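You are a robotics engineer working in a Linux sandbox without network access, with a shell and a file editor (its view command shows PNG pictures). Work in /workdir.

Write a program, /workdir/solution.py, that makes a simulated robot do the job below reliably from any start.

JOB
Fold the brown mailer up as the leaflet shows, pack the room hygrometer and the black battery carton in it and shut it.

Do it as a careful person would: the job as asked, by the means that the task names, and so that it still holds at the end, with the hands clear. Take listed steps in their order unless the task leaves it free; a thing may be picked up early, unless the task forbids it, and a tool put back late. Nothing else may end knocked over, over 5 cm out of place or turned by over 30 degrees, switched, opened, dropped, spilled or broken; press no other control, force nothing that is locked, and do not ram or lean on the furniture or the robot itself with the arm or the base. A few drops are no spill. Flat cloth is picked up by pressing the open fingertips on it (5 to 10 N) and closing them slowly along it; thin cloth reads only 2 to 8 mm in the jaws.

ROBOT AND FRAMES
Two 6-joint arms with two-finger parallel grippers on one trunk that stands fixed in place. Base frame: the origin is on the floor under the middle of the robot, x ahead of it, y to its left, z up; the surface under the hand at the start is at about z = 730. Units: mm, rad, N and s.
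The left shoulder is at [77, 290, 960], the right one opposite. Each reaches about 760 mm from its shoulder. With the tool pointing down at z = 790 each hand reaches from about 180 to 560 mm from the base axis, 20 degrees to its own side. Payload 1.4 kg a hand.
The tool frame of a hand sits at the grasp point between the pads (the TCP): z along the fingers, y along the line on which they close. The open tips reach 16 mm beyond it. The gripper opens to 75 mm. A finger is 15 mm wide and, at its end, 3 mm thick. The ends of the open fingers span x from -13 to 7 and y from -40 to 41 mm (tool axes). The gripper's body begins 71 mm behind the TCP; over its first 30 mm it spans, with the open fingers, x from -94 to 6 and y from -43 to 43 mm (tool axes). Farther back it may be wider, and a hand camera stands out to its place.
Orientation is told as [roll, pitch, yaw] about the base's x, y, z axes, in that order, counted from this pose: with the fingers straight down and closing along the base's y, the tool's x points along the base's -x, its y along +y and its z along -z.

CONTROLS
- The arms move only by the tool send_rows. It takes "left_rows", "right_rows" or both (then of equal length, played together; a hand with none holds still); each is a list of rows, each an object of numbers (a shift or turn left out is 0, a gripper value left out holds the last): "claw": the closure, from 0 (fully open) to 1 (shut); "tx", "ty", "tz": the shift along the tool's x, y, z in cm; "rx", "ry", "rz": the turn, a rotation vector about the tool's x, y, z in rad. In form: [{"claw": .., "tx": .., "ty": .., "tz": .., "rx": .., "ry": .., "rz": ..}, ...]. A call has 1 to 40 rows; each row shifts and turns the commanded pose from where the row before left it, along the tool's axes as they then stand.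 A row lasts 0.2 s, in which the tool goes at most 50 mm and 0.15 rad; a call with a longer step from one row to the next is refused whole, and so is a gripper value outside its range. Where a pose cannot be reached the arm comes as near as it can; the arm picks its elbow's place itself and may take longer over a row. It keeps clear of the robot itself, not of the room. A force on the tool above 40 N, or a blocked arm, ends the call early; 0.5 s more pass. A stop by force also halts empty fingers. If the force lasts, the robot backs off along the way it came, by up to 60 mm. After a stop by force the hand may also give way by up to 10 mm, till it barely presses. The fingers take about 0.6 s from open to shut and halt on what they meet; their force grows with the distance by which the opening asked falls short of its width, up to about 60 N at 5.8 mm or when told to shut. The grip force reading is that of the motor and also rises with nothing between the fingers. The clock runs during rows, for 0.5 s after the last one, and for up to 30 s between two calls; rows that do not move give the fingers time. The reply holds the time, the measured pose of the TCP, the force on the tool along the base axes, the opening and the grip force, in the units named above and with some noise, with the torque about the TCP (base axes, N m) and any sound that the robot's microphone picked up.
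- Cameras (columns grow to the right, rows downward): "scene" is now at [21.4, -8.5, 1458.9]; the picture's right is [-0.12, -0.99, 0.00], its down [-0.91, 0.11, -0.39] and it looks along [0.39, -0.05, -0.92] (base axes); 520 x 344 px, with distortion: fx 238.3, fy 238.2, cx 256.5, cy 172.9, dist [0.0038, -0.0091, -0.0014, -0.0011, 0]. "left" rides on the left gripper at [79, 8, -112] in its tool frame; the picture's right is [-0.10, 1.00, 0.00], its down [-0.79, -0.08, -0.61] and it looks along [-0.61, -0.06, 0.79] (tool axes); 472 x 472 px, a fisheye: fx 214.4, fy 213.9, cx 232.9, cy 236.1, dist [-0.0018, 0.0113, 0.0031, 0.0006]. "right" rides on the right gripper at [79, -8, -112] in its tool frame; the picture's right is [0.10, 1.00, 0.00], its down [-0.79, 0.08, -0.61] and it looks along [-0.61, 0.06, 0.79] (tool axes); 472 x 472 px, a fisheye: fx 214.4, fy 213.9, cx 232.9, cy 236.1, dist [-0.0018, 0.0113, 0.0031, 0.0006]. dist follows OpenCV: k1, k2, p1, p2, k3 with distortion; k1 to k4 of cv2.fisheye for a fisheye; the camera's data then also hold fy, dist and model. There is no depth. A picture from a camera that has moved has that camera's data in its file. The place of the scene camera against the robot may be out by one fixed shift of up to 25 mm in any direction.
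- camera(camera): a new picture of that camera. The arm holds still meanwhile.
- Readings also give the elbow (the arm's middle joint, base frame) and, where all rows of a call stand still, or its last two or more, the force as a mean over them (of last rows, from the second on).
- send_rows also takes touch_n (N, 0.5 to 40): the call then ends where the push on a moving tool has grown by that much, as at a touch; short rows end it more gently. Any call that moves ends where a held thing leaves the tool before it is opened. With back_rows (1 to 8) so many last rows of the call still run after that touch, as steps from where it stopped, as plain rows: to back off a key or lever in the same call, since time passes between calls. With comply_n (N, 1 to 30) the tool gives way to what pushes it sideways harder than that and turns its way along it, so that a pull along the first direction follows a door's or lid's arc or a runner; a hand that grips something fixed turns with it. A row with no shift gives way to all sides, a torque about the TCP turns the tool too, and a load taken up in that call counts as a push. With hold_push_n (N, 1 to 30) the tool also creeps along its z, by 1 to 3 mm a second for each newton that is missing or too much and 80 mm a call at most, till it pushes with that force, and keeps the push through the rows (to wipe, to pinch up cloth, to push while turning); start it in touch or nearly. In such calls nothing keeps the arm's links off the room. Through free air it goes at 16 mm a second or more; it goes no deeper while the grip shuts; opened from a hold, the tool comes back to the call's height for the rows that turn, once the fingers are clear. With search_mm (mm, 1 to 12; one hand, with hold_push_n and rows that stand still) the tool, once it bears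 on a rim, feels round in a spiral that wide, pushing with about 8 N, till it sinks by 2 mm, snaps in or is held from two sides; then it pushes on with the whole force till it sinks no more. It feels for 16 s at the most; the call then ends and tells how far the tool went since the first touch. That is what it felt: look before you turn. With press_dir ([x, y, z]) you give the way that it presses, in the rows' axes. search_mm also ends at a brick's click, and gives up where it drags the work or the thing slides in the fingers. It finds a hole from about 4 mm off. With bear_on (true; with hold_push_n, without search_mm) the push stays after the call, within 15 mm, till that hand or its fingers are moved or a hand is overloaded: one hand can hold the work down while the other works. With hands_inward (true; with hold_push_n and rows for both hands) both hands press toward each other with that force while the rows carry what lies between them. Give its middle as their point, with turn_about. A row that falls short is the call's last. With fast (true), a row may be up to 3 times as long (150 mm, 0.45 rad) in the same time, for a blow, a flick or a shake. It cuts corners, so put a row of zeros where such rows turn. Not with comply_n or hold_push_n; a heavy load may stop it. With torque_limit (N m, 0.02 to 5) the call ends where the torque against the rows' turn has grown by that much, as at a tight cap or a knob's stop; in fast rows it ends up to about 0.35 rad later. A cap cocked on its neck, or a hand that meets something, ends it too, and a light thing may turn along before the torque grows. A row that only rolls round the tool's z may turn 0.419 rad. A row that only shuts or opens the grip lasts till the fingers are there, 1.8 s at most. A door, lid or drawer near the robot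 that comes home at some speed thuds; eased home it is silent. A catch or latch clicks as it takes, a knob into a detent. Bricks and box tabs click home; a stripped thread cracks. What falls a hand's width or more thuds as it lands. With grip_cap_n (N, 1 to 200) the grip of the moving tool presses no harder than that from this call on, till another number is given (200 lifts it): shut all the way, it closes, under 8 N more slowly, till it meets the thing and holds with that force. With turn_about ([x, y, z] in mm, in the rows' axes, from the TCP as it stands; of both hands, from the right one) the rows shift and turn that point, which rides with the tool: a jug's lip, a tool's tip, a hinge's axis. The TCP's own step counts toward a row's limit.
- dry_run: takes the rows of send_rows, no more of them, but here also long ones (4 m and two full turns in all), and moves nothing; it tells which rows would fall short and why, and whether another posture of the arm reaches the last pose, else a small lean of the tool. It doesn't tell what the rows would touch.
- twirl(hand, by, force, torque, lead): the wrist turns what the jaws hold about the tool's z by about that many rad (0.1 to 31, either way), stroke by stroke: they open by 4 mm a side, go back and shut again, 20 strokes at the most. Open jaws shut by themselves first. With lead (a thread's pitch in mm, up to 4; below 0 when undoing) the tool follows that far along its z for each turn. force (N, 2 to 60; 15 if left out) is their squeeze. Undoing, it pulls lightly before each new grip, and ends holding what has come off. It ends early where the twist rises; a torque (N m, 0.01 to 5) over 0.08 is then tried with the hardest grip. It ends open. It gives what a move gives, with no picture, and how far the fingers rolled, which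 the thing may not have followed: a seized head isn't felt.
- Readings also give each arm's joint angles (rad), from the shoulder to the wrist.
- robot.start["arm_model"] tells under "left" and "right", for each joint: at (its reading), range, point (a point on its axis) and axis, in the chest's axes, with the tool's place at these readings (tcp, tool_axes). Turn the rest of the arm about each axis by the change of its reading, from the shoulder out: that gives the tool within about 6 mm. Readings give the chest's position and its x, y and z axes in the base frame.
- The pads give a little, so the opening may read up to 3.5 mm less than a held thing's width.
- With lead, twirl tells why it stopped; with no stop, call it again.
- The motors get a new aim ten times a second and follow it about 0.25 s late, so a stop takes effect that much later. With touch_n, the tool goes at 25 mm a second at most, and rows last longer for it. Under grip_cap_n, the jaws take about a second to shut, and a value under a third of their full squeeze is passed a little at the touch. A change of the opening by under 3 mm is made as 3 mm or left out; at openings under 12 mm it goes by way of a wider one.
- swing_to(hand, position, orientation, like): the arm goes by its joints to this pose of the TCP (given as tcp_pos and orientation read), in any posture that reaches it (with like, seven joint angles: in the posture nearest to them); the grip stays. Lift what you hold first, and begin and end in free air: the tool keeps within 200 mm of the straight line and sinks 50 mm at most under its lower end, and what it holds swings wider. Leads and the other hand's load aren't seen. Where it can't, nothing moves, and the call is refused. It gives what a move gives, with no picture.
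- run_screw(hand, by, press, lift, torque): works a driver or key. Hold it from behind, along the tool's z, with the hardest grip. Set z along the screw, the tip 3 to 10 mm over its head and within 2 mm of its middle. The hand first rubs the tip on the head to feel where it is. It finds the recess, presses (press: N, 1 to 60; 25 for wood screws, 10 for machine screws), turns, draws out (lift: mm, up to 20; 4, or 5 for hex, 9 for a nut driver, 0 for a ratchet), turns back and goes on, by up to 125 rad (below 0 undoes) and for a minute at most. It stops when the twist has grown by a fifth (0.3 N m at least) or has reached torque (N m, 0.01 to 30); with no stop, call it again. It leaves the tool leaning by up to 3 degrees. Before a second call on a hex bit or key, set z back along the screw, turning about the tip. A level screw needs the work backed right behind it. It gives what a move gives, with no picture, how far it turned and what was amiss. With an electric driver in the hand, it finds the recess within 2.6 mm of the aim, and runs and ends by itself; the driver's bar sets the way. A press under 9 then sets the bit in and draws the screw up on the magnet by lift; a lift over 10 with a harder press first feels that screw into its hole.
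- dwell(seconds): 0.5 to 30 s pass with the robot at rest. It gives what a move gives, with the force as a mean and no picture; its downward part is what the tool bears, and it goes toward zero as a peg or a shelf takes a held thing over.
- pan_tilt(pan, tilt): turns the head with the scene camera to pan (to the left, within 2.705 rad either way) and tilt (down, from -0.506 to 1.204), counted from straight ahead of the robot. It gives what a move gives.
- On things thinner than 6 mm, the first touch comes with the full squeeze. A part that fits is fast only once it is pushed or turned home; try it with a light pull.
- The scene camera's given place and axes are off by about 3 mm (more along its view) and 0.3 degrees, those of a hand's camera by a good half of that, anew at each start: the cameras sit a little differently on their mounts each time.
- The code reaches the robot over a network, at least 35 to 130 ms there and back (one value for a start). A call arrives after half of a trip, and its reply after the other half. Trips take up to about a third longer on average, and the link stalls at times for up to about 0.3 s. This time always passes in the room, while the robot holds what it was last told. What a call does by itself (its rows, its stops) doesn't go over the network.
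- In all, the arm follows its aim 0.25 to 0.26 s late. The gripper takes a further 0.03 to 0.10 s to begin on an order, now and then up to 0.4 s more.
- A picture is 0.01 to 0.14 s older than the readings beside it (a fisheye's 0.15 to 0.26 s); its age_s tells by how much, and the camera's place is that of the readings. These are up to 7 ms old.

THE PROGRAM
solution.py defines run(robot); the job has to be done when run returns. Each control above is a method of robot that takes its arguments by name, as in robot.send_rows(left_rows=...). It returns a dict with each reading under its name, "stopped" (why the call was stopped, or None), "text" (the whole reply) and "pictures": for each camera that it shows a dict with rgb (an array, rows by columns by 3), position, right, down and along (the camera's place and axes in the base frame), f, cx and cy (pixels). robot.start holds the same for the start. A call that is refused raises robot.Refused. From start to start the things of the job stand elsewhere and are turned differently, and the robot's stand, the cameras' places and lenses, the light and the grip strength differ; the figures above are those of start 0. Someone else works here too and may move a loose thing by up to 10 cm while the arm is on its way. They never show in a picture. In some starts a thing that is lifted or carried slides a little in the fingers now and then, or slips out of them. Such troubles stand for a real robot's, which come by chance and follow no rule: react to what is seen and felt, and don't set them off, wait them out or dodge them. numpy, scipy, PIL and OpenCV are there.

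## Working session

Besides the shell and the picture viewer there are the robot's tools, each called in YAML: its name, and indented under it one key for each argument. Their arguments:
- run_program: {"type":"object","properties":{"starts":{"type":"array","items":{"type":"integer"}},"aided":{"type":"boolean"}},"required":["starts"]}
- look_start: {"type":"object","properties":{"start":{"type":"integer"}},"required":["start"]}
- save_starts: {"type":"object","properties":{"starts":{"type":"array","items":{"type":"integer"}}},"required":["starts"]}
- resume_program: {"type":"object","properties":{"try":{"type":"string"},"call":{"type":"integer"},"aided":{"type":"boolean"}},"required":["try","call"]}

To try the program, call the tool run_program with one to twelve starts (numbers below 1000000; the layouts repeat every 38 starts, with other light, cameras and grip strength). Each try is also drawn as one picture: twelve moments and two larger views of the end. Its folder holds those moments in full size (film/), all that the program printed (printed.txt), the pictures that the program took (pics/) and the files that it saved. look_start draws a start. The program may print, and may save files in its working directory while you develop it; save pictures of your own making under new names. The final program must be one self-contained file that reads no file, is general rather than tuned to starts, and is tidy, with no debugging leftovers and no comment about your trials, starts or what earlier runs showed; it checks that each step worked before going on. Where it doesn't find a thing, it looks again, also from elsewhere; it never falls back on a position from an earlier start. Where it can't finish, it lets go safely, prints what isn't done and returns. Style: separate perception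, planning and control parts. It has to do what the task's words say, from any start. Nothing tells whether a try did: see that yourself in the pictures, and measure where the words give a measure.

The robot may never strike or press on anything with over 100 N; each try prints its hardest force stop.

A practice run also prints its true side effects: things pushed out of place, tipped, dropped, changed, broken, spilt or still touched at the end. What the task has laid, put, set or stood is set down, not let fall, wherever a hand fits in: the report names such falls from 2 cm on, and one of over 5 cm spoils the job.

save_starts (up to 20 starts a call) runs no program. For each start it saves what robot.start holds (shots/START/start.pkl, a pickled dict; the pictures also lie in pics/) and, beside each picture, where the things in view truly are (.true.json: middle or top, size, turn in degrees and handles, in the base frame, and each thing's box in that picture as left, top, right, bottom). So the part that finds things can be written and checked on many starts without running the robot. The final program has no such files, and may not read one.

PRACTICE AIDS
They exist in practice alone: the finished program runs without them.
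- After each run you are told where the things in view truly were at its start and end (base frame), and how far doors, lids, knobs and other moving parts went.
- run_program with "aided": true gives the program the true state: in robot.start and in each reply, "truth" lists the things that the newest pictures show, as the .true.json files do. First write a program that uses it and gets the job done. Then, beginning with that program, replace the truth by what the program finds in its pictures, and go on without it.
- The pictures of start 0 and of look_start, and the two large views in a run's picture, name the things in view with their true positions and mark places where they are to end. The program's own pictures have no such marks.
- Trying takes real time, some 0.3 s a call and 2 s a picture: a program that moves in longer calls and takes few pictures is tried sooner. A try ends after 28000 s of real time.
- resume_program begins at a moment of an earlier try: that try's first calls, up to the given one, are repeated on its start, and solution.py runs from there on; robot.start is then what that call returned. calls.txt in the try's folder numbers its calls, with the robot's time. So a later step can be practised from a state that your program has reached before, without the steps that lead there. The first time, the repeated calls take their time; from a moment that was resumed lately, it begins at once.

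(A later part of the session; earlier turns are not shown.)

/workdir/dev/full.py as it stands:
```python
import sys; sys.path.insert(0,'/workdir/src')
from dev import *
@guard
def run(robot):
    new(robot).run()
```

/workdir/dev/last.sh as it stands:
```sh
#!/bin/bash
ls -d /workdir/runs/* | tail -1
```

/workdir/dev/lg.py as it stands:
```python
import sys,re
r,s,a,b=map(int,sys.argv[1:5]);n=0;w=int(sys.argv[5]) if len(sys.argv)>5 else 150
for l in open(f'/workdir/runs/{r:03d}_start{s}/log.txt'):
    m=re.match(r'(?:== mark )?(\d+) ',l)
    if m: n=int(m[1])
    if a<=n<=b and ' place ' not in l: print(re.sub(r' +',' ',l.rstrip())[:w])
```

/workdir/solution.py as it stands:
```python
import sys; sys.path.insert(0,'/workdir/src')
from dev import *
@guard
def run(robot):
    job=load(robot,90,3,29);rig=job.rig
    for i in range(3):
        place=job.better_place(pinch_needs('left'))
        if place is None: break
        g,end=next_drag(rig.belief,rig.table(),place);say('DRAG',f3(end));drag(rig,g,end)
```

```bash
cd /workdir; cat $(sh dev/last.sh)/log.txt | cut -c1-200
```

```text
   better_plac:20 place 310,120,-120 cost 0+14 here 269,124,-63 23+200 edge 108
DRAG 280,83,-78
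4 drag:97 l -189,82,68 e-1,-2,-2 F1,0,1 g75 r 187,-85,69 e-1,-1,-1 F0,0,1 g75 box-5,8,1,y-1   
5 LOOK l q0.59 c0 n72 tip -182,78,68 box1,6,1,y-1 
6 LOOK r q0.57 c1 n48 tip 199,-92,66 box2,4,1,y-1 
7 drag:102 l -188,81,0 e0,-3,0 F0,0,8 g0/40 r 189,-86,-2 e1,-2,-2 F0,2,9 g0/40 box2,4,1,y-1   
8 drag:105 l -103,104,0 e-2,3,0 F-6,-1,6 g0/41 r 195,-111,-2 e-4,14,1 r3,1,0 F1,5,7 g0/41 box50,4,2,y-12   
9 drag:110 l -101,103,1 e-3,5,0 F-3,3,5 g0/41 r 195,-114,-1 e-9,25,1 r5,2,0 F-2,5,5 g0/41 box51,2,2,y-13   
10 drag:113 l -182,77,71 e-2,0,1 F0,-1,0 g75 r 174,-66,69 e2,-1,-1 F-1,-1,-3 g75 box-1,14,2,y2   
11 LOOK l q0.62 c1 n92 tip -176,74,71 box2,3,2,y-0 
12 LOOK r q0.52 c1 n80 tip 174,-84,68 box2,4,2,y0 
   better_plac:20 place 310,100,-120 cost 0+15 here 289,88,-76 0+200 edge 108
DRAG 310,100,-120
13 drag:97 l -188,84,69 e0,0,-1 F-1,-3,0 g75 r 187,84,69 e-1,-1,-2 F2,-6,0 g75 box2,4,2,y0   
14 LOOK l q0.57 c0 n130 tip -188,85,69 box2,4,2,y-0 
15 LOOK r q0.50 c2 n107 tip 186,82,70 box2,4,2,y-0 
16 drag:102 l -189,84,0 e-1,0,0 F2,0,9 g0/38 r 188,82,-3 e0,-2,-3 F-1,-2,8 g0/43 box2,4,2,y-0   
17 drag:105 l -106,176,0 e-23,-19,1 r-4,5,0 F-10,-4,6 g0/38 r 167,-25,-2 e0,23,1 r4,0,0 F4,5,4 g0/42 box-8,10,2,y-31   
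18 drag:110 l -81,193,0 e-21,-21,1 r-5,5,0 F-9,-3,8 g0/37 r 159,-48,-2 e-8,22,1 r4,2,0 F2,6,5 g0/42 box-10,15,2,y-40   
19 drag:113 l -178,73,71 e-2,-2,1 F0,-1,-2 g75 r 177,69,70 e3,-1,0 F1,0,-2 g75 box4,-8,2,y4   
20 LOOK l q0.59 c1 n117 tip -175,95,69 box1,1,2,y-0 
21 LOOK r q0.55 c0 n104 tip 179,69,70 box1,3,2,y0 
   better_plac:20 place 320,120,-120 cost 2+12 here 299,103,-116 0+73 edge 108
DRAG 320,120,-120
22 drag:97 l -187,-87,69 e2,-3,-1 F-1,2,0 g75 r 190,84,70 e2,0,0 F3,-2,1 g75 box1,3,2,y0   
23 LOOK l q0.62 c1 n88 tip -187,-87,69 box0,3,2,y0 
24 LOOK r q0.53 c1 n75 tip 190,85,70 box0,3,2,y0 
25 drag:102 l -186,-87,-1 e2,-3,-1 F0,0,8 g0/41 r 193,83,-3 e5,-1,-3 F-1,0,8 g0/38 box0,3,2,y0   
26 drag:105 l -201,-49,-1 e2,-2,0 F1,-3,6 g0/41 r 161,71,-2 e8,1,1 F8,1,5 g0/39 box-13,14,2,y-4   
27 drag:113 l -177,-76,70 e0,1,0 F0,1,-2 g75 r 188,77,69 e2,0,-1 F0,-1,-1 g75 box12,3,2,y0   
28 LOOK l q0.63 c1 n98 tip -189,-73,70 box0,4,2,y-0 
29 LOOK r q0.58 c0 n79 tip 177,76,69 box0,4,2,y-0 
END 29 rfe=0 ro=0 rt=0 ri=0 F=-0 lbe=0 rbe=-0 lt=-0 lo=0 lw=0 li=0 B=-0 lfe=0 rw=0
```

```bash
cd /workdir; cp dev/full.py solution.py; rm -rf src_bak_1515; cp -r src src_bak_1720; du -sh runs; df -h /workdir | tail -1
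```

```text
2.1G	runs
/dev/vda        252G  3.6G   78G   5% /
```

run_program:
  starts: [29,12,16,24]
  aided: true

```text
start 29: the program ran to its end; ended at 295 s after 140 calls; force stops 0; side effects: none; picture: runs/096_start29/film.png
truly, at the start (base frame, mm): brown mailer middle [273.0, 132.0, 731.0], turned -64.0 degrees; room hygrometer middle [280.0, 402.0, 740.0], turned -145.0 degrees; brown mailer inside top [276.0, 134.0, 733.0], turned -64.0 degrees; black battery carton middle [270.0, -261.0, 738.0], turned -8.0 degrees; brown mailer right front ear middle [246.0, -32.0, 731.0], turned to -0.0 degrees (shut 90.0, open 0.0); brown mailer right outer wall middle [335.0, 7.0, 731.0], turned to 0.0 degrees (shut 90.0, open 0.0); brown mailer right wall top middle [351.0, -24.0, 731.0], turned to 0.0 degrees (shut 90.0, open 0.0); brown mailer right inner wall middle [366.0, -55.0, 731.0], turned to 0.0 degrees (shut 90.0, open 0.0); brown mailer front wall middle [185.0, 88.0, 731.0], turned to 0.0 degrees (shut 90.0, open 0.0); brown mailer left back ear middle [299.0, 296.0, 731.0], turned to 0.0 degrees (shut 90.0, open 0.0); brown mailer right back ear middle [419.0, 55.0, 731.0], turned to 0.0 degrees (shut 90.0, open 0.0); brown mailer left wall top middle [195.0, 289.0, 731.0], turned to 0.0 degrees (shut 90.0, open 0.0); brown mailer left outer wall middle [210.0, 257.0, 731.0], turned to 0.0 degrees (shut 90.0, open 0.0); brown mailer left lid wing middle [394.0, 327.0, 731.0], turned to 0.0 degrees (shut 90.0, open 0.0); brown mailer left inner wall middle [179.0, 319.0, 731.0], turned to 0.0 degrees (shut 90.0, open 0.0); brown mailer back wall middle [360.0, 176.0, 731.0], turned to -0.0 degrees (shut 90.0, open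 0.0)
truly, at the end (base frame, mm): brown mailer middle [315.0, 121.0, 732.0], turned -121.0 degrees; room hygrometer middle [280.0, 402.0, 740.0], turned -145.0 degrees; brown mailer inside top [319.0, 119.0, 733.0], turned -121.0 degrees; black battery carton middle [270.0, -261.0, 738.0], turned -8.0 degrees; blue plug middle [374.0, -400.0, 736.0], turned 0.0 degrees; shield roof middle [395.0, 548.0, 738.0], turned -90.0 degrees; red plug middle [413.0, -428.0, 736.0], turned 0.0 degrees; thumb nut middle [468.0, 520.0, 737.0], turned -90.0 degrees; brown mailer left front ear middle [300.0, 287.0, 732.0], turned to -0.0 degrees (shut 90.0, open 0.0); yellow plug middle [452.0, -400.0, 736.0], turned 0.0 degrees; spacer middle [384.0, 650.0, 743.0], turned -90.0 degrees; thumb nut middle [468.0, 580.0, 737.0], turned -90.0 degrees; spacer middle [428.0, 650.0, 743.0], turned -90.0 degrees; green plug middle [491.0, -430.0, 735.0], turned 0.0 degrees; brown mailer left inner wall middle [422.0, 301.0, 732.0], turned to 0.1 degrees (shut 90.0, open 0.0); brown mailer left wall top middle [404.0, 272.0, 732.0], turned to 0.0 degrees (shut 90.0, open 0.0)
truly, parts that move: brown mailer right front ear turns from 90 (shut) to 0 (open) degrees: -0 at the start, -0 to 0.5 on the way, 0.4 at the end; brown mailer right outer wall turns from 90 (shut) to 0 (open) degrees: 0 at the start, 0 to 0 on the way, 0 at the end; brown mailer right wall top turns from 90 (shut) to 0 (open) degrees: 0 at the start, 0 to 0.2 on the way, 0.1 at the end; brown mailer right inner wall turns from 90 (shut) to 0 (open) degrees: 0 at the start, 0 to 0 on the way, -0 at the end; brown mailer front wall turns from 90 (shut) to 0 (open) degrees: 0 at the start, 0 to 0 on the way, 0 at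 the end; brown mailer left back ear turns from 90 (shut) to 0 (open) degrees: 0 at the start, 0 to 0 on the way, 0 at the end; brown mailer right back ear turns from 90 (shut) to 0 (open) degrees: 0 at the start, 0 to 0 on the way, 0 at the end; brown mailer left wall top turns from 90 (shut) to 0 (open) degrees: 0 at the start, -0.1 to 0.1 on the way, 0 at the end

start 12: the program ran to its end; ended at 668 s after 314 calls; force stops 1, the hardest at 50 N; side effects: none; picture: runs/096_start12/film.png
truly, at the start (base frame, mm): brown mailer middle [281.0, -85.0, 731.0], turned -64.0 degrees; room hygrometer middle [260.0, 321.0, 740.0], turned 28.0 degrees; brown mailer inside top [284.0, -84.0, 733.0], turned -64.0 degrees; black battery carton middle [302.0, -367.0, 738.0], turned 179.0 degrees; brown mailer right wall top middle [359.0, -242.0, 731.0], turned to 0.0 degrees (shut 90.0, open 0.0); brown mailer left back ear middle [307.0, 79.0, 731.0], turned to 0.0 degrees (shut 90.0, open 0.0); brown mailer right outer wall middle [343.0, -211.0, 731.0], turned to 0.0 degrees (shut 90.0, open 0.0); brown mailer right inner wall middle [374.0, -273.0, 731.0], turned to 0.0 degrees (shut 90.0, open 0.0); brown mailer left lid wing middle [403.0, 110.0, 731.0], turned to 0.0 degrees (shut 90.0, open 0.0); brown mailer right front ear middle [254.0, -249.0, 731.0], turned to -0.0 degrees (shut 90.0, open 0.0); brown mailer right back ear middle [427.0, -163.0, 731.0], turned to 0.0 degrees (shut 90.0, open 0.0); brown mailer left outer wall middle [218.0, 40.0, 731.0], turned to 0.0 degrees (shut 90.0, open 0.0); brown mailer back wall middle [369.0, -42.0, 731.0], turned to -0.0 degrees (shut 90.0, open 0.0); brown mailer left wall top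 middle [203.0, 71.0, 731.0], turned to 0.0 degrees (shut 90.0, open 0.0); brown mailer lid middle [455.0, 1.0, 731.0], turned to 0.0 degrees (shut 90.0, open 0.0); brown mailer left inner wall middle [188.0, 102.0, 731.0], turned to 0.0 degrees (shut 90.0, open 0.0)
truly, at the end (base frame, mm): brown mailer middle [348.0, 13.0, 731.0], turned -85.0 degrees; room hygrometer middle [260.0, 321.0, 740.0], turned 28.0 degrees; brown mailer inside top [352.0, 13.0, 733.0], turned -85.0 degrees; black battery carton middle [302.0, -367.0, 738.0], turned 179.0 degrees; blue plug middle [374.0, -500.0, 736.0], turned 0.0 degrees; spacer middle [384.0, 550.0, 743.0], turned -90.0 degrees; shield roof middle [395.0, 448.0, 738.0], turned -90.0 degrees; red plug middle [413.0, -528.0, 736.0], turned 0.0 degrees; spacer middle [428.0, 550.0, 743.0], turned -90.0 degrees; yellow plug middle [452.0, -500.0, 736.0], turned 0.0 degrees; thumb nut middle [468.0, 480.0, 737.0], turned -90.0 degrees; right peg strip middle [450.0, 550.0, 736.0], turned -90.0 degrees; thumb nut middle [468.0, 420.0, 737.0], turned -90.0 degrees; spacer middle [472.0, 550.0, 743.0], turned -90.0 degrees; green plug middle [491.0, -530.0, 735.0], turned 0.0 degrees; shield base middle [415.0, 660.0, 787.0], turned -90.0 degrees
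truly, parts that move: brown mailer right wall top turns from 90 (shut) to 0 (open) degrees: 0 at the start, 0 to 0.1 on the way, 0 at the end; brown mailer left back ear turns from 90 (shut) to 0 (open) degrees: 0 at the start, 0 to 167.9 on the way, 87.9 at the end; brown mailer right outer wall turns from 90 (shut) to 0 (open) degrees: 0 at the start, 0 to 8.7 on the way, 0.3 at the end; brown mailer right inner wall turns from 90 (shut) to 0 (open) degrees: 0 at the start, 0 to 0 on the way, 0 at the end; brown mailer left lid wing turns from 90 (shut) to 0 (open) degrees: 0 at the start, 0 to 1.3 on the way, 1.2 at the end; brown mailer right front ear turns from 90 (shut) to 0 (open) degrees: -0 at the start, -7.6 to 170.8 on the way, 91.4 at the end; brown mailer right back ear turns from 90 (shut) to 0 (open) degrees: 0 at the start, 0 to 169.5 on the way, 88.7 at the end; brown mailer left outer wall turns from 90 (shut) to 0 (open) degrees: 0 at the start, 0 to 2.2 on the way, 0 at the end

start 16: the program ran to its end; ended at 151 s after 72 calls; force stops 0; side effects: none; picture: runs/096_start16/film.png
truly, at the start (base frame, mm): brown mailer middle [425.0, 52.0, 731.0], turned 161.0 degrees; room hygrometer middle [396.0, 329.0, 740.0], turned -5.0 degrees; brown mailer inside top [423.0, 49.0, 733.0], turned 161.0 degrees; black battery carton middle [415.0, -328.0, 738.0], turned 134.0 degrees; brown mailer right outer wall middle [292.0, 97.0, 731.0], turned to 0.0 degrees (shut 90.0, open 0.0); brown mailer right wall top middle [259.0, 108.0, 731.0], turned to 0.0 degrees (shut 90.0, open 0.0); brown mailer right front ear middle [328.0, 187.0, 731.0], turned to -0.0 degrees (shut 90.0, open 0.0); brown mailer right inner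 wall middle [226.0, 119.0, 731.0], turned to 0.0 degrees (shut 90.0, open 0.0); brown mailer right lid wing middle [248.0, -95.0, 731.0], turned to 0.0 degrees (shut 90.0, open 0.0); brown mailer right back ear middle [266.0, 4.0, 731.0], turned to 0.0 degrees (shut 90.0, open 0.0); brown mailer front wall middle [456.0, 145.0, 731.0], turned to 0.0 degrees (shut 90.0, open 0.0); brown mailer lid middle [362.0, -132.0, 731.0], turned to 0.0 degrees (shut 90.0, open 0.0); brown mailer back wall middle [393.0, -41.0, 731.0], turned to -0.0 degrees (shut 90.0, open 0.0); brown mailer tuck flap middle [333.0, -220.0, 731.0], turned to -0.0 degrees (shut 90.0, open 0.0); brown mailer left lid wing middle [476.0, -172.0, 731.0], turned to 0.0 degrees (shut 90.0, open 0.0); brown mailer left outer wall middle [557.0, 7.0, 731.0], turned to 0.0 degrees (shut 90.0, open 0.0)
truly, at the end (base frame, mm): brown mailer middle [423.0, 51.0, 732.0], turned 162.0 degrees; room hygrometer middle [396.0, 329.0, 740.0], turned -5.0 degrees; brown mailer inside top [421.0, 47.0, 733.0], turned 162.0 degrees; black battery carton middle [415.0, -328.0, 738.0], turned 134.0 degrees; blue plug middle [474.0, -500.0, 736.0], turned 0.0 degrees; spacer middle [484.0, 550.0, 743.0], turned -90.0 degrees; shield roof middle [495.0, 448.0, 738.0], turned -90.0 degrees; red plug middle [513.0, -528.0, 736.0], turned 0.0 degrees; spacer middle [528.0, 550.0, 743.0], turned -90.0 degrees; brown mailer tuck flap middle [332.0, -222.0, 732.0], turned to -0.0 degrees (shut 90.0, open 0.0); right peg strip middle [550.0, 550.0, 736.0], turned -90.0 degrees; yellow plug middle [552.0, -500.0, 736.0], turned 0.0 degrees; thumb nut middle [568.0, 480.0, 737.0], turned -90.0 degrees; shield base middle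 [515.0, 660.0, 787.0], turned -90.0 degrees; thumb nut middle [568.0, 420.0, 737.0], turned -90.0 degrees; brown mailer right front ear middle [325.0, 185.0, 732.0], turned to 0.0 degrees (shut 90.0, open 0.0)
truly, parts that move: brown mailer right outer wall turns from 90 (shut) to 0 (open) degrees: 0 at the start, 0 to 0 on the way, -0 at the end; brown mailer right wall top turns from 90 (shut) to 0 (open) degrees: 0 at the start, 0 to 0 on the way, 0 at the end; brown mailer right front ear turns from 90 (shut) to 0 (open) degrees: -0 at the start, -0 to -0 on the way, 0 at the end; brown mailer right inner wall turns from 90 (shut) to 0 (open) degrees: 0 at the start, 0 to 0 on the way, 0 at the end; brown mailer right lid wing turns from 90 (shut) to 0 (open) degrees: 0 at the start, 0 to 0 on the way, 0 at the end; brown mailer right back ear turns from 90 (shut) to 0 (open) degrees: 0 at the start, 0 to 0 on the way, 0 at the end; brown mailer front wall turns from 90 (shut) to 0 (open) degrees: 0 at the start, 0 to 0 on the way, -0 at the end; brown mailer lid turns from 90 (shut) to 0 (open) degrees: 0 at the start, 0 to 0 on the way, 0 at the end

start 24: the program ran to its end; ended at 712 s after 363 calls; force stops 0; side effects: none; picture: runs/096_start24/film.png
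truly, at the start (base frame, mm): brown mailer middle [359.0, 28.0, 731.0], turned -87.0 degrees; room hygrometer middle [452.0, 359.0, 740.0], turned 58.0 degrees; brown mailer inside top [363.0, 28.0, 733.0], turned -87.0 degrees; black battery carton middle [382.0, -278.0, 738.0], turned 76.0 degrees; brown mailer left wall top middle [348.0, 202.0, 731.0], turned to 0.0 degrees (shut 90.0, open 0.0); brown mailer left outer wall middle [351.0, 167.0, 731.0], turned to 0.0 degrees (shut 90.0, open 0.0); brown mailer left inner wall middle [346.0, 236.0, 731.0], turned to 0.0 degrees (shut 90.0, open 0.0); brown mailer left front ear middle [254.0, 156.0, 731.0], turned to -0.0 degrees (shut 90.0, open 0.0); brown mailer left back ear middle [447.0, 168.0, 731.0], turned to 0.0 degrees (shut 90.0, open 0.0); brown mailer right front ear middle [270.0, -113.0, 731.0], turned to -0.0 degrees (shut 90.0, open 0.0); brown mailer right wall top middle [369.0, -147.0, 731.0], turned to 0.0 degrees (shut 90.0, open 0.0); brown mailer right outer wall middle [367.0, -112.0, 731.0], turned to 0.0 degrees (shut 90.0, open 0.0); brown mailer right inner wall middle [371.0, -181.0, 731.0], turned to 0.0 degrees (shut 90.0, open 0.0); brown mailer right back ear middle [463.0, -101.0, 731.0], turned to 0.0 degrees (shut 90.0, open 0.0); brown mailer front wall middle [261.0, 22.0, 731.0], turned to 0.0 degrees (shut 90.0, open 0.0); brown mailer back wall middle [457.0, 34.0, 731.0], turned to -0.0 degrees (shut 90.0, open 0.0)
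truly, at the end (base frame, mm): brown mailer middle [411.0, 24.0, 731.0], turned -92.0 degrees; room hygrometer middle [397.0, 61.0, 743.0], turned 2.0 degrees; brown mailer inside top [415.0, 24.0, 733.0], turned -92.0 degrees; black battery carton middle [397.0, -24.0, 741.0], turned 177.0 degrees; blue plug middle [474.0, -450.0, 736.0], turned 0.0 degrees; shield roof middle [495.0, 498.0, 738.0], turned -90.0 degrees; spacer middle [484.0, 600.0, 743.0], turned -90.0 degrees; red plug middle [513.0, -478.0, 736.0], turned 0.0 degrees; yellow plug middle [552.0, -450.0, 736.0], turned 0.0 degrees; spacer middle [528.0, 600.0, 743.0], turned -90.0 degrees; thumb nut middle [568.0, 470.0, 737.0], turned -90.0 degrees; thumb nut middle [568.0, 530.0, 737.0], turned -90.0 degrees; right peg strip middle [550.0, 600.0, 736.0], turned -90.0 degrees; green plug middle [591.0, -480.0, 735.0], turned 0.0 degrees; spacer middle [572.0, 600.0, 743.0], turned -90.0 degrees; shield base middle [515.0, 710.0, 787.0], turned -90.0 degrees
truly, parts that move: brown mailer left wall top turns from 90 (shut) to 0 (open) degrees: 0 at the start, 0 to 99.2 on the way, 83 at the end; brown mailer left outer wall turns from 90 (shut) to 0 (open) degrees: 0 at the start, 0 to 90.4 on the way, 89.6 at the end; brown mailer left inner wall turns from 90 (shut) to 0 (open) degrees: 0 at the start, 0 to 100.2 on the way, 96.3 at the end; brown mailer left front ear turns from 90 (shut) to 0 (open) degrees: -0 at the start, -7.5 to 172 on the way, 89.6 at the end; brown mailer left back ear turns from 90 (shut) to 0 (open) degrees: 0 at the start, 0 to 172 on the way, 89.6 at the end; brown mailer right front ear turns from 90 (shut) to 0 (open) degrees: -0 at the start, -7.5 to 161.3 on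 the way, 89.6 at the end; brown mailer right wall top turns from 90 (shut) to 0 (open) degrees: 0 at the start, 0 to 98.7 on the way, 80.7 at the end; brown mailer right outer wall turns from 90 (shut) to 0 (open) degrees: 0 at the start, 0 to 90.4 on the way, 89.6 at the end
```

```bash
cd /workdir; grep '!!\|EXC\|END' runs/096_*/log.txt | cut -c1-260; python3 dev/lg.py 96 29 28 70 200
```

```text
runs/096_start12/log.txt:!! Trouble in raising the front wall: a pose was out of reach ['raise_front:60', 'pinch_front:137', 'approach:259', 'move:189']
runs/096_start12/log.txt:!! Trouble in rolling one side wall: the walls slipped in the grip ['first_wall:101', 'clamp_ears:331']
runs/096_start12/log.txt:!! Trouble in rolling one side wall: the walls slipped in the grip ['first_wall:101', 'clamp_ears:331']
runs/096_start12/log.txt:!! Trouble in rolling one side wall: the walls slipped in the grip ['first_wall:101', 'clamp_ears:331']
runs/096_start12/log.txt:!! Trouble in rolling one side wall: the walls slipped in the grip ['first_wall:101', 'clamp_ears:331']
runs/096_start12/log.txt:!! Not done: rolling one side wall; rolling the other side wall; packing the hygrometer; packing the battery carton; folding the lid's wings; shutting the lid 
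runs/096_start12/log.txt:END 314 rt=0 lbe=88 ro=0 ri=0 lw=1 rfe=91 rbe=89 lo=0 B=41 lt=1 L=-0 li=-0 rw=1 lfe=91 F=79 T=-0
runs/096_start16/log.txt:!! Trouble in raising the front wall: a pose was out of reach ['raise_front:59', 'lay_out:38', 'drag:102', 'play:171']
runs/096_start16/log.txt:!! Trouble in raising the front wall: a pose was out of reach ['raise_front:59', 'lay_out:38', 'drag:102', 'play:171']
runs/096_start16/log.txt:!! Trouble in raising the front wall: a pose was out of reach ['raise_front:59', 'lay_out:38', 'drag:102', 'play:171']
runs/096_start16/log.txt:!! Trouble in raising the front wall: a pose was out of reach ['raise_front:59', 'lay_out:38', 'drag:102', 'play:171']
runs/096_start16/log.txt:!! Not done: raising the front wall; setting the front wall upright; folding the ears of one side; folding the ears of the other side; rolling one side wall; rolling the other side wall; packing the hygr 
runs/096_start16/log.txt:END 72 ro=-0 rt=0 rfe=0 ri=0 rw=0 rbe=0 F=-0 L=0 B=0 T=-0 lw=0 lo=0 lfe=0 lbe=0
runs/096_start24/log.txt:!! Trouble in shutting the lid: the left hand missed its grip ['shut:152', 'hold_wing:519', 'grip:19']
runs/096_start24/log.txt:!! Trouble in shutting the lid: the left hand missed its grip ['shut:152', 'hold_wing:519', 'grip:19']
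runs/096_start24/log.txt:!! Trouble in shutting the lid: the left hand missed its grip ['shut:152', 'hold_wing:519', 'grip:19']
runs/096_start24/log.txt:!! Trouble in shutting the lid: the left hand missed its grip ['shut:152', 'hold_wing:519', 'grip:19']
runs/096_start24/log.txt:!! Not done: shutting the lid 
runs/096_start24/log.txt:END 363 lt=83 lo=90 li=96 lfe=90 lbe=90 rfe=90 rt=81 ro=90 ri=98 rbe=90 F=89 B=90 lw=42 L=0 T=0 rw=83
runs/096_start29/log.txt:!! Trouble in raising the front wall: a pose was out of reach ['raise_front:60', 'pinch_front:137', 'approach:259', 'move:189']
runs/096_start29/log.txt:!! Trouble in raising the front wall: a pose was out of reach ['raise_front:60', 'pinch_front:137', 'approach:259', 'move:189']
runs/096_start29/log.txt:!! Trouble in raising the front wall: a pose was out of reach ['raise_front:60', 'pinch_front:137', 'approach:259', 'move:189']
runs/096_start29/log.txt:!! Trouble in raising the front wall: a pose was out of reach ['raise_front:60', 'pinch_front:137', 'approach:259', 'move:189']
runs/096_start29/log.txt:!! Not done: raising the front wall; setting the front wall upright; folding the ears of one side; folding the ears of the other side; rolling one side wall; rolling the other side wall; packing the hygr 
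runs/096_start29/log.txt:END 140 rfe=0 ro=0 rt=0 ri=-0 F=0 lbe=0 rbe=0 lt=0 lo=0 lw=0 li=0 B=-0 lfe=-0 rw=0 L=0
28 drag:113 l -177,-69,71 e0,0,1 F0,1,-2 g75 r 190,83,71 e0,0,1 F1,0,-1 g75 box4,7,2,y0
29 LOOK l q0.63 c0 n98 tip -180,-74,71 box0,4,2,y0
30 LOOK r q0.58 c0 n76 tip 185,80,71 box0,4,2,y0
31 drag:97 l -186,-86,69 e2,-2,-1 F-1,3,-1 g75 r 186,85,71 e-2,0,1 F-2,1,-2 g75 box0,4,2,y0
32 LOOK l q0.63 c0 n95 tip -185,-86,69 box0,4,2,y0
33 LOOK r q0.57 c0 n78 tip 186,84,70 box0,3,2,y0
34 drag:102 l -186,-85,-2 e2,-1,-2 F1,1,8 g0/40 r 190,84,-3 e2,0,-3 F-1,-1,8 g0/38 box0,3,2,y0
35 drag:105 l -187,-84,-2 e7,1,0 F1,4,7 g0/40 r 151,57,-2 e-1,-1,1 F7,1,7 g0/38 box-18,-4,2,y0
36 drag:113 l -170,-75,72 e2,0,2 F0,-1,-1 g75 r 179,73,70 e1,-1,0 F1,0,-2 g75 box3,10,2,y0
37 LOOK l q0.61 c0 n98 tip -173,-81,72 box0,5,2,y0
38 LOOK r q0.54 c0 n79 tip 175,70,69 box0,5,2,y1
39 lay_out:39 r 535,264,240 e1,-2,0 F0,1,-1 g75 box0,5,2,y1 [mb nut -428,-72,7,y31]
== mark 39 pinch_front 313,115,-121 t84
40 pinch_front:137 l -73,-146,31 e-3,-2,1 r-2,0,4 F-1,3,0 g75 box0,5,2,y1 ["left hand out of reach, approached as far as the arm can: row 12 (row 12: the arm would meet the robot's body; short by 6.0 
!! Trouble in raising the front wall: a pose was out of reach ['raise_front:60', 'pinch_front:137', 'approach:259', 'move:189']
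41 let_go:24 l -89,-147,89 e-1,2,0 F1,0,-1 g75 box0,5,2,y1
42 rise:40 l -85,-108,114 e-1,3,2 F0,0,-2 g75 box0,5,2,y1
43 <lambda>:43 l -293,-219,236 e0,3,-4 F2,-1,-2 g75 box0,5,2,y1 [mb nut -480,-103,7,y31]
44 <lambda>:43 l -292,-222,227 e1,0,-13 F-1,0,0 g75 box0,5,2,y1
45 <lambda>:43 l -293,-222,227 e0,3,3 F-1,1,1 g75 box0,5,2,y1
46 LOOK s q0.69 c0 n155 at 312,113,-120 box-2,5,2,y0 F~-1(0)
47 overlook:62 l -65,-55,209 e4,0,-1 F-1,2,1 g75 box-2,5,2,y0
48 LOOK l q0.60 c1 n159 s79,79,77,71,39 tip -66,-58,211 box-2,2,2,y0 F~1(0)
49 take_stock:80 l -294,-225,239 e1,-1,0 F2,-2,0 g75 box-2,2,2,y0
50 overlook:62 r 102,39,208 e0,-5,-2 F4,-1,-1 g75 box-2,2,2,y0 [spacer -500,-213,13,y30] [mb nut -431,-74,7,y30]
51 LOOK r q0.50 c2 n158 s39,39,38,15,13 tip 105,39,208 box-1,3,2,y1 F~1(0)
52 take_stock:80 r 533,261,240 e1,-2,0 F0,4,1 g75 box-1,3,2,y1 [spacer -521,-175,13,y31] [mb nut -481,-105,7,y31]
== mark 52 raise_front 314,112,-121 t111
53 drag:97 l -186,-84,69 e2,0,-1 F0,1,0 g75 r 189,81,68 e1,-3,-2 F0,1,2 g75 box-1,3,2,y1
54 LOOK l q0.64 c1 n97 tip -185,-82,69 box-1,3,2,y0
55 LOOK r q0.58 c0 n76 tip 191,82,69 box-1,4,2,y0
56 drag:102 l -186,-84,-2 e2,0,-2 F0,0,8 g0/38 r 190,83,-3 e2,-1,-3 F0,-1,8 g0/38 box-1,4,2,y0
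57 drag:105 l -182,-83,-1 e-4,-5,1 F-2,3,5 g0/38 r 174,69,-2 e5,4,1 F7,2,6 g0/38 box-1,4,2,y0
58 drag:113 l -182,-80,69 e1,0,-1 F0,0,-1 g75 r 184,78,71 e0,0,1 F0,0,-2 g75 box3,10,2,y0
59 LOOK l q0.63 c0 n96 tip -185,-87,69 box1,5,2,y0
60 LOOK r q0.55 c0 n78 tip 180,74,70 box0,5,2,y0
61 drag:97 l -187,-84,70 e1,0,0 F2,-2,0 g75 r 191,85,68 e3,0,-2 F-4,1,-1 g75 box0,5,2,y0
62 LOOK l q0.64 c0 n97 tip -187,-84,70 box0,5,2,y0
63 LOOK r q0.57 c0 n74 tip 191,84,68 box0,4,2,y0
64 drag:102 l -186,-84,-2 e2,0,-2 F-1,1,8 g0/43 r 191,84,-4 e3,0,-4 F-1,1,7 g0/40 box0,4,2,y0
65 drag:105 l -182,-83,-1 e-5,-6,1 F-3,4,5 g0/42 r 177,71,-3 e7,5,1 F7,4,8 g0/41 box0,4,2,y0
66 drag:110 l -180,-82,-2 e-8,-12,1 F-4,-2,6 g0/42 r 161,55,-2 e-3,-5,1 F5,2,6 g0/40 box-11,0,2,y-2
67 drag:113 l -184,-80,71 e-1,0,1 F0,1,-1 g75 r 169,65,71 e0,0,1 F0,0,-3 g75 box-7,5,2,y-2
68 LOOK l q0.63 c1 n96 tip -172,-88,71 box0,3,2,y0
69 LOOK r q0.54 c0 n79 tip 174,71,71 box0,4,2,y0
70 drag:97 l -188,-85,71 e0,-1,1 F1,-2,1 g75 r 189,86,69 e0,2,-1 F-3,1,-1 g75 box0,4,2,y0
```

```bash
cd /workdir; grep -n 'out of reach, ' runs/096_*/log.txt | sed 's/F-\?[0-9].*\[/ [/' | cut -c1-520 | head -20; echo; python3 dev/lg.py 96 16 0 16 220; echo; grep -n 'place\|mark' runs/096_start29/log.txt | head -20
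```

```text
runs/096_start12/log.txt:38:30 pinch_front:137 r 75,-144,32 e5,0,2 r-2,-1,-5  ["right hand out of reach, approached as far as the arm can: row 11 (row 11: the arm would meet the robot's body; short by 9.0 mm and 0.087 rad)"]
runs/096_start16/log.txt:11:7 drag:102 l 4,-147,3 e4,1,3  ["right hand out of reach, approached as far as the arm can: row 6 (row 6: the arm would meet the robot's body; short by 5.0 mm and 0.017 rad)"]
runs/096_start16/log.txt:35:26 drag:102 l 1,-143,5 e1,5,5  ["right hand out of reach, approached as far as the arm can: row 4 (row 4: the arm would meet the robot's body; short by 4.0 mm and 0.0 rad)"]
runs/096_start16/log.txt:59:45 drag:102 l 1,-146,6 e1,2,6  ["right hand out of reach, approached as far as the arm can: row 4 (row 4: the arm would meet the robot's body; short by 5.0 mm and 0.0 rad)"]
runs/096_start16/log.txt:83:64 drag:102 l 2,-144,6 e2,4,6  ["right hand out of reach, approached as far as the arm can: row 4 (row 4: the arm would meet the robot's body; short by 4.0 mm and 0.0 rad)"]
runs/096_start29/log.txt:49:40 pinch_front:137 l -73,-146,31 e-3,-2,1 r-2,0,4  ["left hand out of reach, approached as far as the arm can: row 12 (row 12: the arm would meet the robot's body; short by 6.0 mm and 0.052 rad)"]
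runs/096_start29/log.txt:108:89 pinch_front:137 l -72,-147,32 e-2,-3,2 r-2,0,3  ["left hand out of reach, approached as far as the arm can: row 12 (row 12: the arm would meet the robot's body; short by 5.0 mm and 0.052 rad)"]
runs/096_start29/log.txt:148:121 pinch_front:137 l -74,-145,31 e-4,-2,0 r-2,0,3  ["left hand out of reach, approached as far as the arm can: row 12 (row 12: the arm would meet the robot's body; short by 5.0 mm and 0.052 rad)"]
runs/096_start29/log.txt:168:135 pinch_front:137 l -73,-145,33 e-3,-2,3 r-1,0,3  ["left hand out of reach, approached as far as the arm can: row 18 (row 18: the arm would meet the robot's body; short by 6.0 mm and 0.035 rad)"]

== mark 0 survey 0,0,0 t0
1 survey:43 l 269,483,240 e-1,3,0 F3,3,1 g75 r 267,-483,240 e-3,-3,0 F1,-2,1 g75 box425,52,1,y161
3 LOOK s q0.67 c0 n168 s82,15,-49,-29 at 407,52,-199 box-17,-5,1,y-0
== mark 3 raise_front 407,52,-199 t3
4 drag:97 l 1,-141,67 e1,7,-3 F5,0,0 g75 r 149,144,69 e2,0,-1 F-1,1,2 g75 box-17,-5,1,y-0
5 LOOK l q0.61 c1 n75 tip 14,-138,69 box-6,-3,1,y-0
6 LOOK r q0.59 c1 n68 tip 156,158,65 box-7,0,1,y-0
7 drag:102 l 4,-147,3 e4,1,3 F0,1,5 g0/45 r 149,145,0 e2,1,0 F2,1,4 g0/40 box-7,0,1,y-0 CLEAR 1,128,19 ["right hand out of reach, approached as far as the arm can: row 6 (row 6: the arm would meet the robot's body; short
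!! Trouble in raising the front wall: a pose was out of reach ['raise_front:59', 'lay_out:38', 'drag:102', 'play:171']
8 let_go:24 l -3,-149,48 e3,0,-15 F1,0,-2 g75 box-6,1,2,y1
9 rise:40 l -4,-151,92 e2,-1,-18 F0,0,-2 g75 box-6,1,2,y1 CLEAR 294,124,1
10 <lambda>:43 l 279,-361,227 e2,-6,-13 F-2,-3,1 g75 box-6,1,2,y1
11 <lambda>:43 l 284,-358,225 e6,-2,-15 F-2,-1,1 g75 box-6,1,2,y1
12 let_go:24 r 139,152,49 e1,6,-9 F0,0,-1 g75 box-6,1,2,y1
13 rise:40 r 137,152,100 e0,5,-10 F0,0,-1 g75 box-6,1,2,y1
14 <lambda>:43 r -31,554,234 e0,1,-6 F0,-2,-2 g75 box-6,1,2,y1 [spacer 56,-505,13,y109]
15 <lambda>:43 r -30,552,228 e2,-1,-13 F0,1,0 g75 box-6,1,2,y1
16 LOOK s q0.67 c0 n168 at 417,53,-199 box-7,0,2,y1 F~1(-0)

1:== mark 0 survey 0,0,0 t0
4:== mark 3 raise_front 269,124,-63 t3
5:   raise_front:56 place 310,120,-120 cost 0+14 here 269,124,-63 23+200 edge 108
6:   raise_front:56 place 330,-60,-75 cost 7+9 here 269,124,-63 0+408 edge 108
7:   better_plac:20 place 310,120,-120 cost 0+14 here 269,124,-63 23+200 edge 108
17:   better_plac:20 place 310,100,-120 cost 0+15 here 290,86,-77 0+199 edge 108
27:   better_plac:20 place 310,100,-120 cost 0+15 here 300,104,-117 0+66 edge 108
37:   better_plac:20 place 310,120,-120 cost 0+15 here 311,95,-120 0+29 edge 108
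46:   better_plac:20 place 310,120,-120 cost 0+14 here 313,115,-121 0+17 edge 108
48:== mark 39   pinch_front 313,115,-121 t84
63:== mark 52 raise_front 314,112,-121 t111
64:   raise_front:56 place 310,120,-120 cost 0+16 here 314,112,-121 0+25 edge 108
65:   raise_front:56 place 340,-60,-80 cost 10+7 here 314,112,-121 0+164 edge 108
66:   better_plac:20 place 310,120,-120 cost 0+16 here 314,112,-121 0+25 edge 108
75:   better_plac:20 place 310,120,-120 cost 0+14 here 313,115,-120 0+25 edge 108
85:   better_plac:20 place 310,120,-120 cost 0+14 here 315,126,-122 0+54 edge 108
95:   better_plac:20 place 310,120,-120 cost 0+14 here 315,124,-122 0+45 edge 108
105:   better_plac:20 place 310,120,-120 cost 0+14 here 313,119,-121 0+21 edge 108
107:== mark 88   pinch_front 313,119,-121 t178
122:== mark 101 raise_front 314,118,-121 t206
```

```bash
cd /workdir; grep -n 'mark' runs/096_start24/log.txt | tail -12; python3 dev/lg.py 96 24 268 325 220
```

```text
224:== mark 193   seat_wall 403,32,-93 t364
235:== mark 202 pack_hygrometer 406,32,-93 t382
249:== mark 216   put_in 404,32,-93 t402
259:== mark 226 pack_carton 396,34,-92 t422
273:== mark 240   put_in 396,34,-92 t440
283:== mark 250 fold_wings 390,34,-93 t460
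289:== mark 255   fold_wing 393,32,-93 t472
302:== mark 267   fold_wing 404,30,-91 t503
311:== mark 275 shut 408,29,-93 t528
341:== mark 301 shut 406,25,-92 t583
368:== mark 324 shut 381,26,-92 t631
395:== mark 347 shut 381,27,-92 t680
268 fold_wing:503 l -183,84,195 e0,-7,-3 F0,-5,-2 g75 box3,4,2,y1 B=90 CLEAR 162,197,1
269 LOOK l q0.85 c2 n42 tip -183,82,196 box3,2,2,y1 rbe~85(90) rfe~85(90) rw~95(83)
270 fold_wing:505 l -134,93,151 e0,3,2 F0,0,2 g0/45 box3,2,2,y1
271 fold_wing:506 l -88,72,155 e-32,15,6 r2,4,5 F-7,-5,-1 g0/44 box3,10,2,y-3 L=0 lw=104 [ometer -33,-4,13,y92]
272 fold_wing:508 l -149,14,212 e1,4,2 F1,-1,-1 g75 box6,6,2,y-1 lw=53 [ometer -30,-8,13,y93] [carton 55,-7,12,y-91]
273 LOOK l q0.71 c2 n47 s34,26 tip -149,6,212 box5,2,2,y1 rbe~85(90) rfe~85(90) rw~95(83) lw~90(53)
274 let_go:24 r 125,69,232 e-1,1,-1 F-1,2,-1 g75 box5,3,1,y1
275 fold_wings:148 l -446,-154,240 e-2,4,1 F-3,3,1 g75 box5,3,1,y1
== mark 275 shut 408,29,-93 t528
276 hold_wing:517 l -96,-4,135 e1,0,1 F-1,-2,2 g75 box5,3,1,y1
277 LOOK l q0.66 c4 n38 tip -97,-1,132 box4,5,1,y1 rbe~85(90) rfe~85(90) rw~94(83) lw~86(53)
278 hold_wing:518 l -97,36,104 e0,0,-3 F-1,-2,2 g0/41 box4,5,1,y1 lw=44
279 grip:16 l -97,37,104 e0,0,-3 F-1,-2,2 g0/42 box4,5,1,y1
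280 grip:17 l -97,37,104 e0,0,-3 F0,-2,3 g0/41 box4,5,1,y1
281 grip:14 l -97,37,104 e0,0,-2 F-1,-2,2 g9 box4,5,1,y1
282 grip:17 l -97,37,104 e0,0,-2 F-1,-2,2 g0/40 box4,5,1,y1
283 grip:16 l -97,37,104 e0,0,-2 F-2,-1,1 g0/40 box4,5,1,y1
284 grip:17 l -97,37,104 e0,0,-2 F-1,-2,2 g0/40 box4,5,1,y1
285 grip:14 l -97,37,104 e0,0,-2 F0,-1,2 g10 box4,5,1,y1
286 grip:17 l -97,37,104 e0,0,-2 F-1,-1,2 g0/45 box4,5,1,y1
!! Trouble in shutting the lid: the left hand missed its grip ['shut:152', 'hold_wing:519', 'grip:19']
287 let_go:24 r 167,71,272 e-1,-1,-3 F0,-5,-2 g75 box4,5,1,y1
288 rise:40 r 166,71,293 e-1,0,-2 F-1,-5,-2 g75 box4,5,1,y1
289 <lambda>:43 r 515,-111,238 e0,0,-2 F2,3,2 g75 box4,5,1,y1
290 <lambda>:43 r 500,-110,221 e-15,1,-19 r-5,2,0 F0,-1,-1 g75 box4,5,1,y1
291 let_go:24 l -99,-19,126 e-2,0,-1 F1,2,-2 g75 box4,5,1,y1 lw=42
292 rise:40 l -98,-19,149 e-1,1,2 F-1,0,-2 g75 box4,5,1,y1
293 <lambda>:43 l -441,-160,241 e2,-1,0 F3,-3,-3 g75 box4,5,1,y1 [spacer -579,137,13,y3]
294 <lambda>:43 l -453,-167,226 e-10,-7,-16 r0,4,-1 F-1,3,1 g75 box4,5,1,y1
295 LOOK s q0.62 c0 n66 at 405,23,-91 box-1,6,1,y-1 L~2(0) T~3(0) rbe~85(90) rfe~85(90) rw~93(83) lw~87(42)
296 overlook:62 l -107,-108,209 e1,-1,-1 F-2,-3,-1 g75 box-1,6,1,y-1
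297 LOOK l q0.69 c2 n55 s38,39,37,21,21 tip -105,-110,209 box0,5,1,y-0 L~2(0) rbe~85(90) rfe~85(90) rw~91(83) lw~87(42)
297 LOOK l q0.70 c1 n65 s47,48,46,32,39 tip -104,-110,209 box1,5,1,y-0 T~-2(0) rbe~85(90) rfe~85(90) rw~91(83) lw~87(42)
298 take_stock:80 l -450,-155,238 e0,-3,-2 F2,-3,-2 g75 box1,5,1,y-0
299 overlook:62 r 111,-101,210 e-2,1,0 F2,-1,0 g75 box1,5,1,y-0
300 LOOK r q0.66 c1 n51 s31,30,29,20,20 tip 112,-102,210 box1,5,1,y0 L~2(0) rbe~85(90) rfe~85(90) rw~90(83) lw~87(42)
300 LOOK r q0.66 c1 n51 s31,30,29,27,28 tip 112,-102,210 box1,5,1,y0 T~-1(0) rbe~85(90) rfe~85(90) rw~90(83) lw~87(42)
301 take_stock:80 r 508,-119,239 e-1,-1,-1 F-1,-2,-2 g75 box1,5,1,y0
== mark 301 shut 406,25,-92 t583
302 hold_wing:517 l -95,-3,134 e2,0,0 F-1,-2,2 g75 box1,5,1,y0
303 LOOK l q0.71 c3 n45 tip -95,-3,132 box1,5,1,y0 T~0(0) rbe~85(90) rfe~85(90) rw~90(83) lw~87(42)
304 hold_wing:518 l -97,37,105 e0,-1,-2 F-1,-2,2 g0/40 box1,5,1,y0
305 grip:16 l -97,37,105 e0,-1,-2 F-1,-3,2 g0/40 box1,5,1,y0
306 grip:17 l -97,37,105 e0,-1,-1 F-1,-1,1 g0/40 box1,5,1,y0
307 grip:14 l -97,37,105 e0,0,-1 F-1,-1,1 g10 box1,5,1,y0
308 grip:17 l -97,37,105 e0,0,-1 F-1,-1,1 g0/44 box1,5,1,y0
309 grip:16 l -97,37,106 e0,0,-1 F-1,-2,2 g0/44 box1,5,1,y0
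310 grip:17 l -97,37,106 e0,0,-1 F-1,-2,2 g0/45 box1,5,1,y0
311 grip:14 l -97,37,106 e0,0,-1 F-1,-2,2 g10 box1,5,1,y0
312 grip:17 l -97,37,106 e0,0,-1 F-1,-3,0 g0/44 box1,5,1,y0
!! Trouble in shutting the lid: the left hand missed its grip ['shut:152', 'hold_wing:519', 'grip:19']
313 grip:17 l -97,37,106 e0,0,-1 F-1,-2,2 g0/45 box1,5,1,y0
314 let_go:24 l -100,-18,127 e-3,1,-1 F1,3,-2 g75 box1,5,1,y0
315 rise:40 l -100,-18,149 e-2,1,2 F-1,1,-2 g75 box1,5,1,y0
316 <lambda>:43 l -449,-152,239 e1,0,-2 F2,-2,-2 g75 box1,5,1,y0
317 <lambda>:43 l -460,-161,226 e-10,-8,-15 r0,3,-2 F-2,3,1 g75 box1,5,1,y0
318 LOOK s q0.68 c5 n66 at 374,25,-92 box0,37,1,y-0 L~-14(0) T~15(0) rbe~85(90) rfe~85(90) rw~90(83) lw~87(42)
319 overlook:62 l -107,-79,208 e0,-1,-2 F-2,-3,-1 g75 box0,37,1,y-0
320 LOOK l q0.56 c5 n62 s21,21,-5,7,3 tip -106,-86,208 box1,31,1,y-0 L~-10(0) T~16(0) rbe~85(90) rfe~85(90) rw~90(83) lw~87(42)
320 LOOK l q0.57 c1 n62 s25,23,24,22,16 tip -106,-87,208 box1,30,1,y-0 L~-10(0) T~17(0) rbe~85(90) rfe~85(90) rw~90(83) lw~87(42)
321 take_stock:80 l -450,-126,238 e0,-1,-2 F2,-2,-3 g75 box1,30,1,y-0
322 overlook:62 r 110,-77,211 e-3,0,1 F3,-1,-1 g75 box1,30,1,y-0
323 LOOK r q0.50 c2 n63 s14,14,9,11,10 tip 111,-78,210 box1,30,1,y-0 L~-7(0) T~17(0) rbe~85(90) rfe~85(90) rw~90(83) lw~87(42)
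323 LOOK r q0.50 c2 n62 s15,14,15,14,13 tip 111,-78,210 box1,30,1,y-0 L~-7(0) T~17(0) rbe~85(90) rfe~85(90) rw~90(83) lw~87(42)
324 take_stock:80 r 509,-97,239 e0,-2,-2 F-1,-2,-2 g75 box1,30,1,y-0
== mark 324 shut 381,26,-92 t631
325 hold_wing:517 l -96,5,140 e1,1,1 F-1,-2,1 g75 box1,30,1,y-0
```

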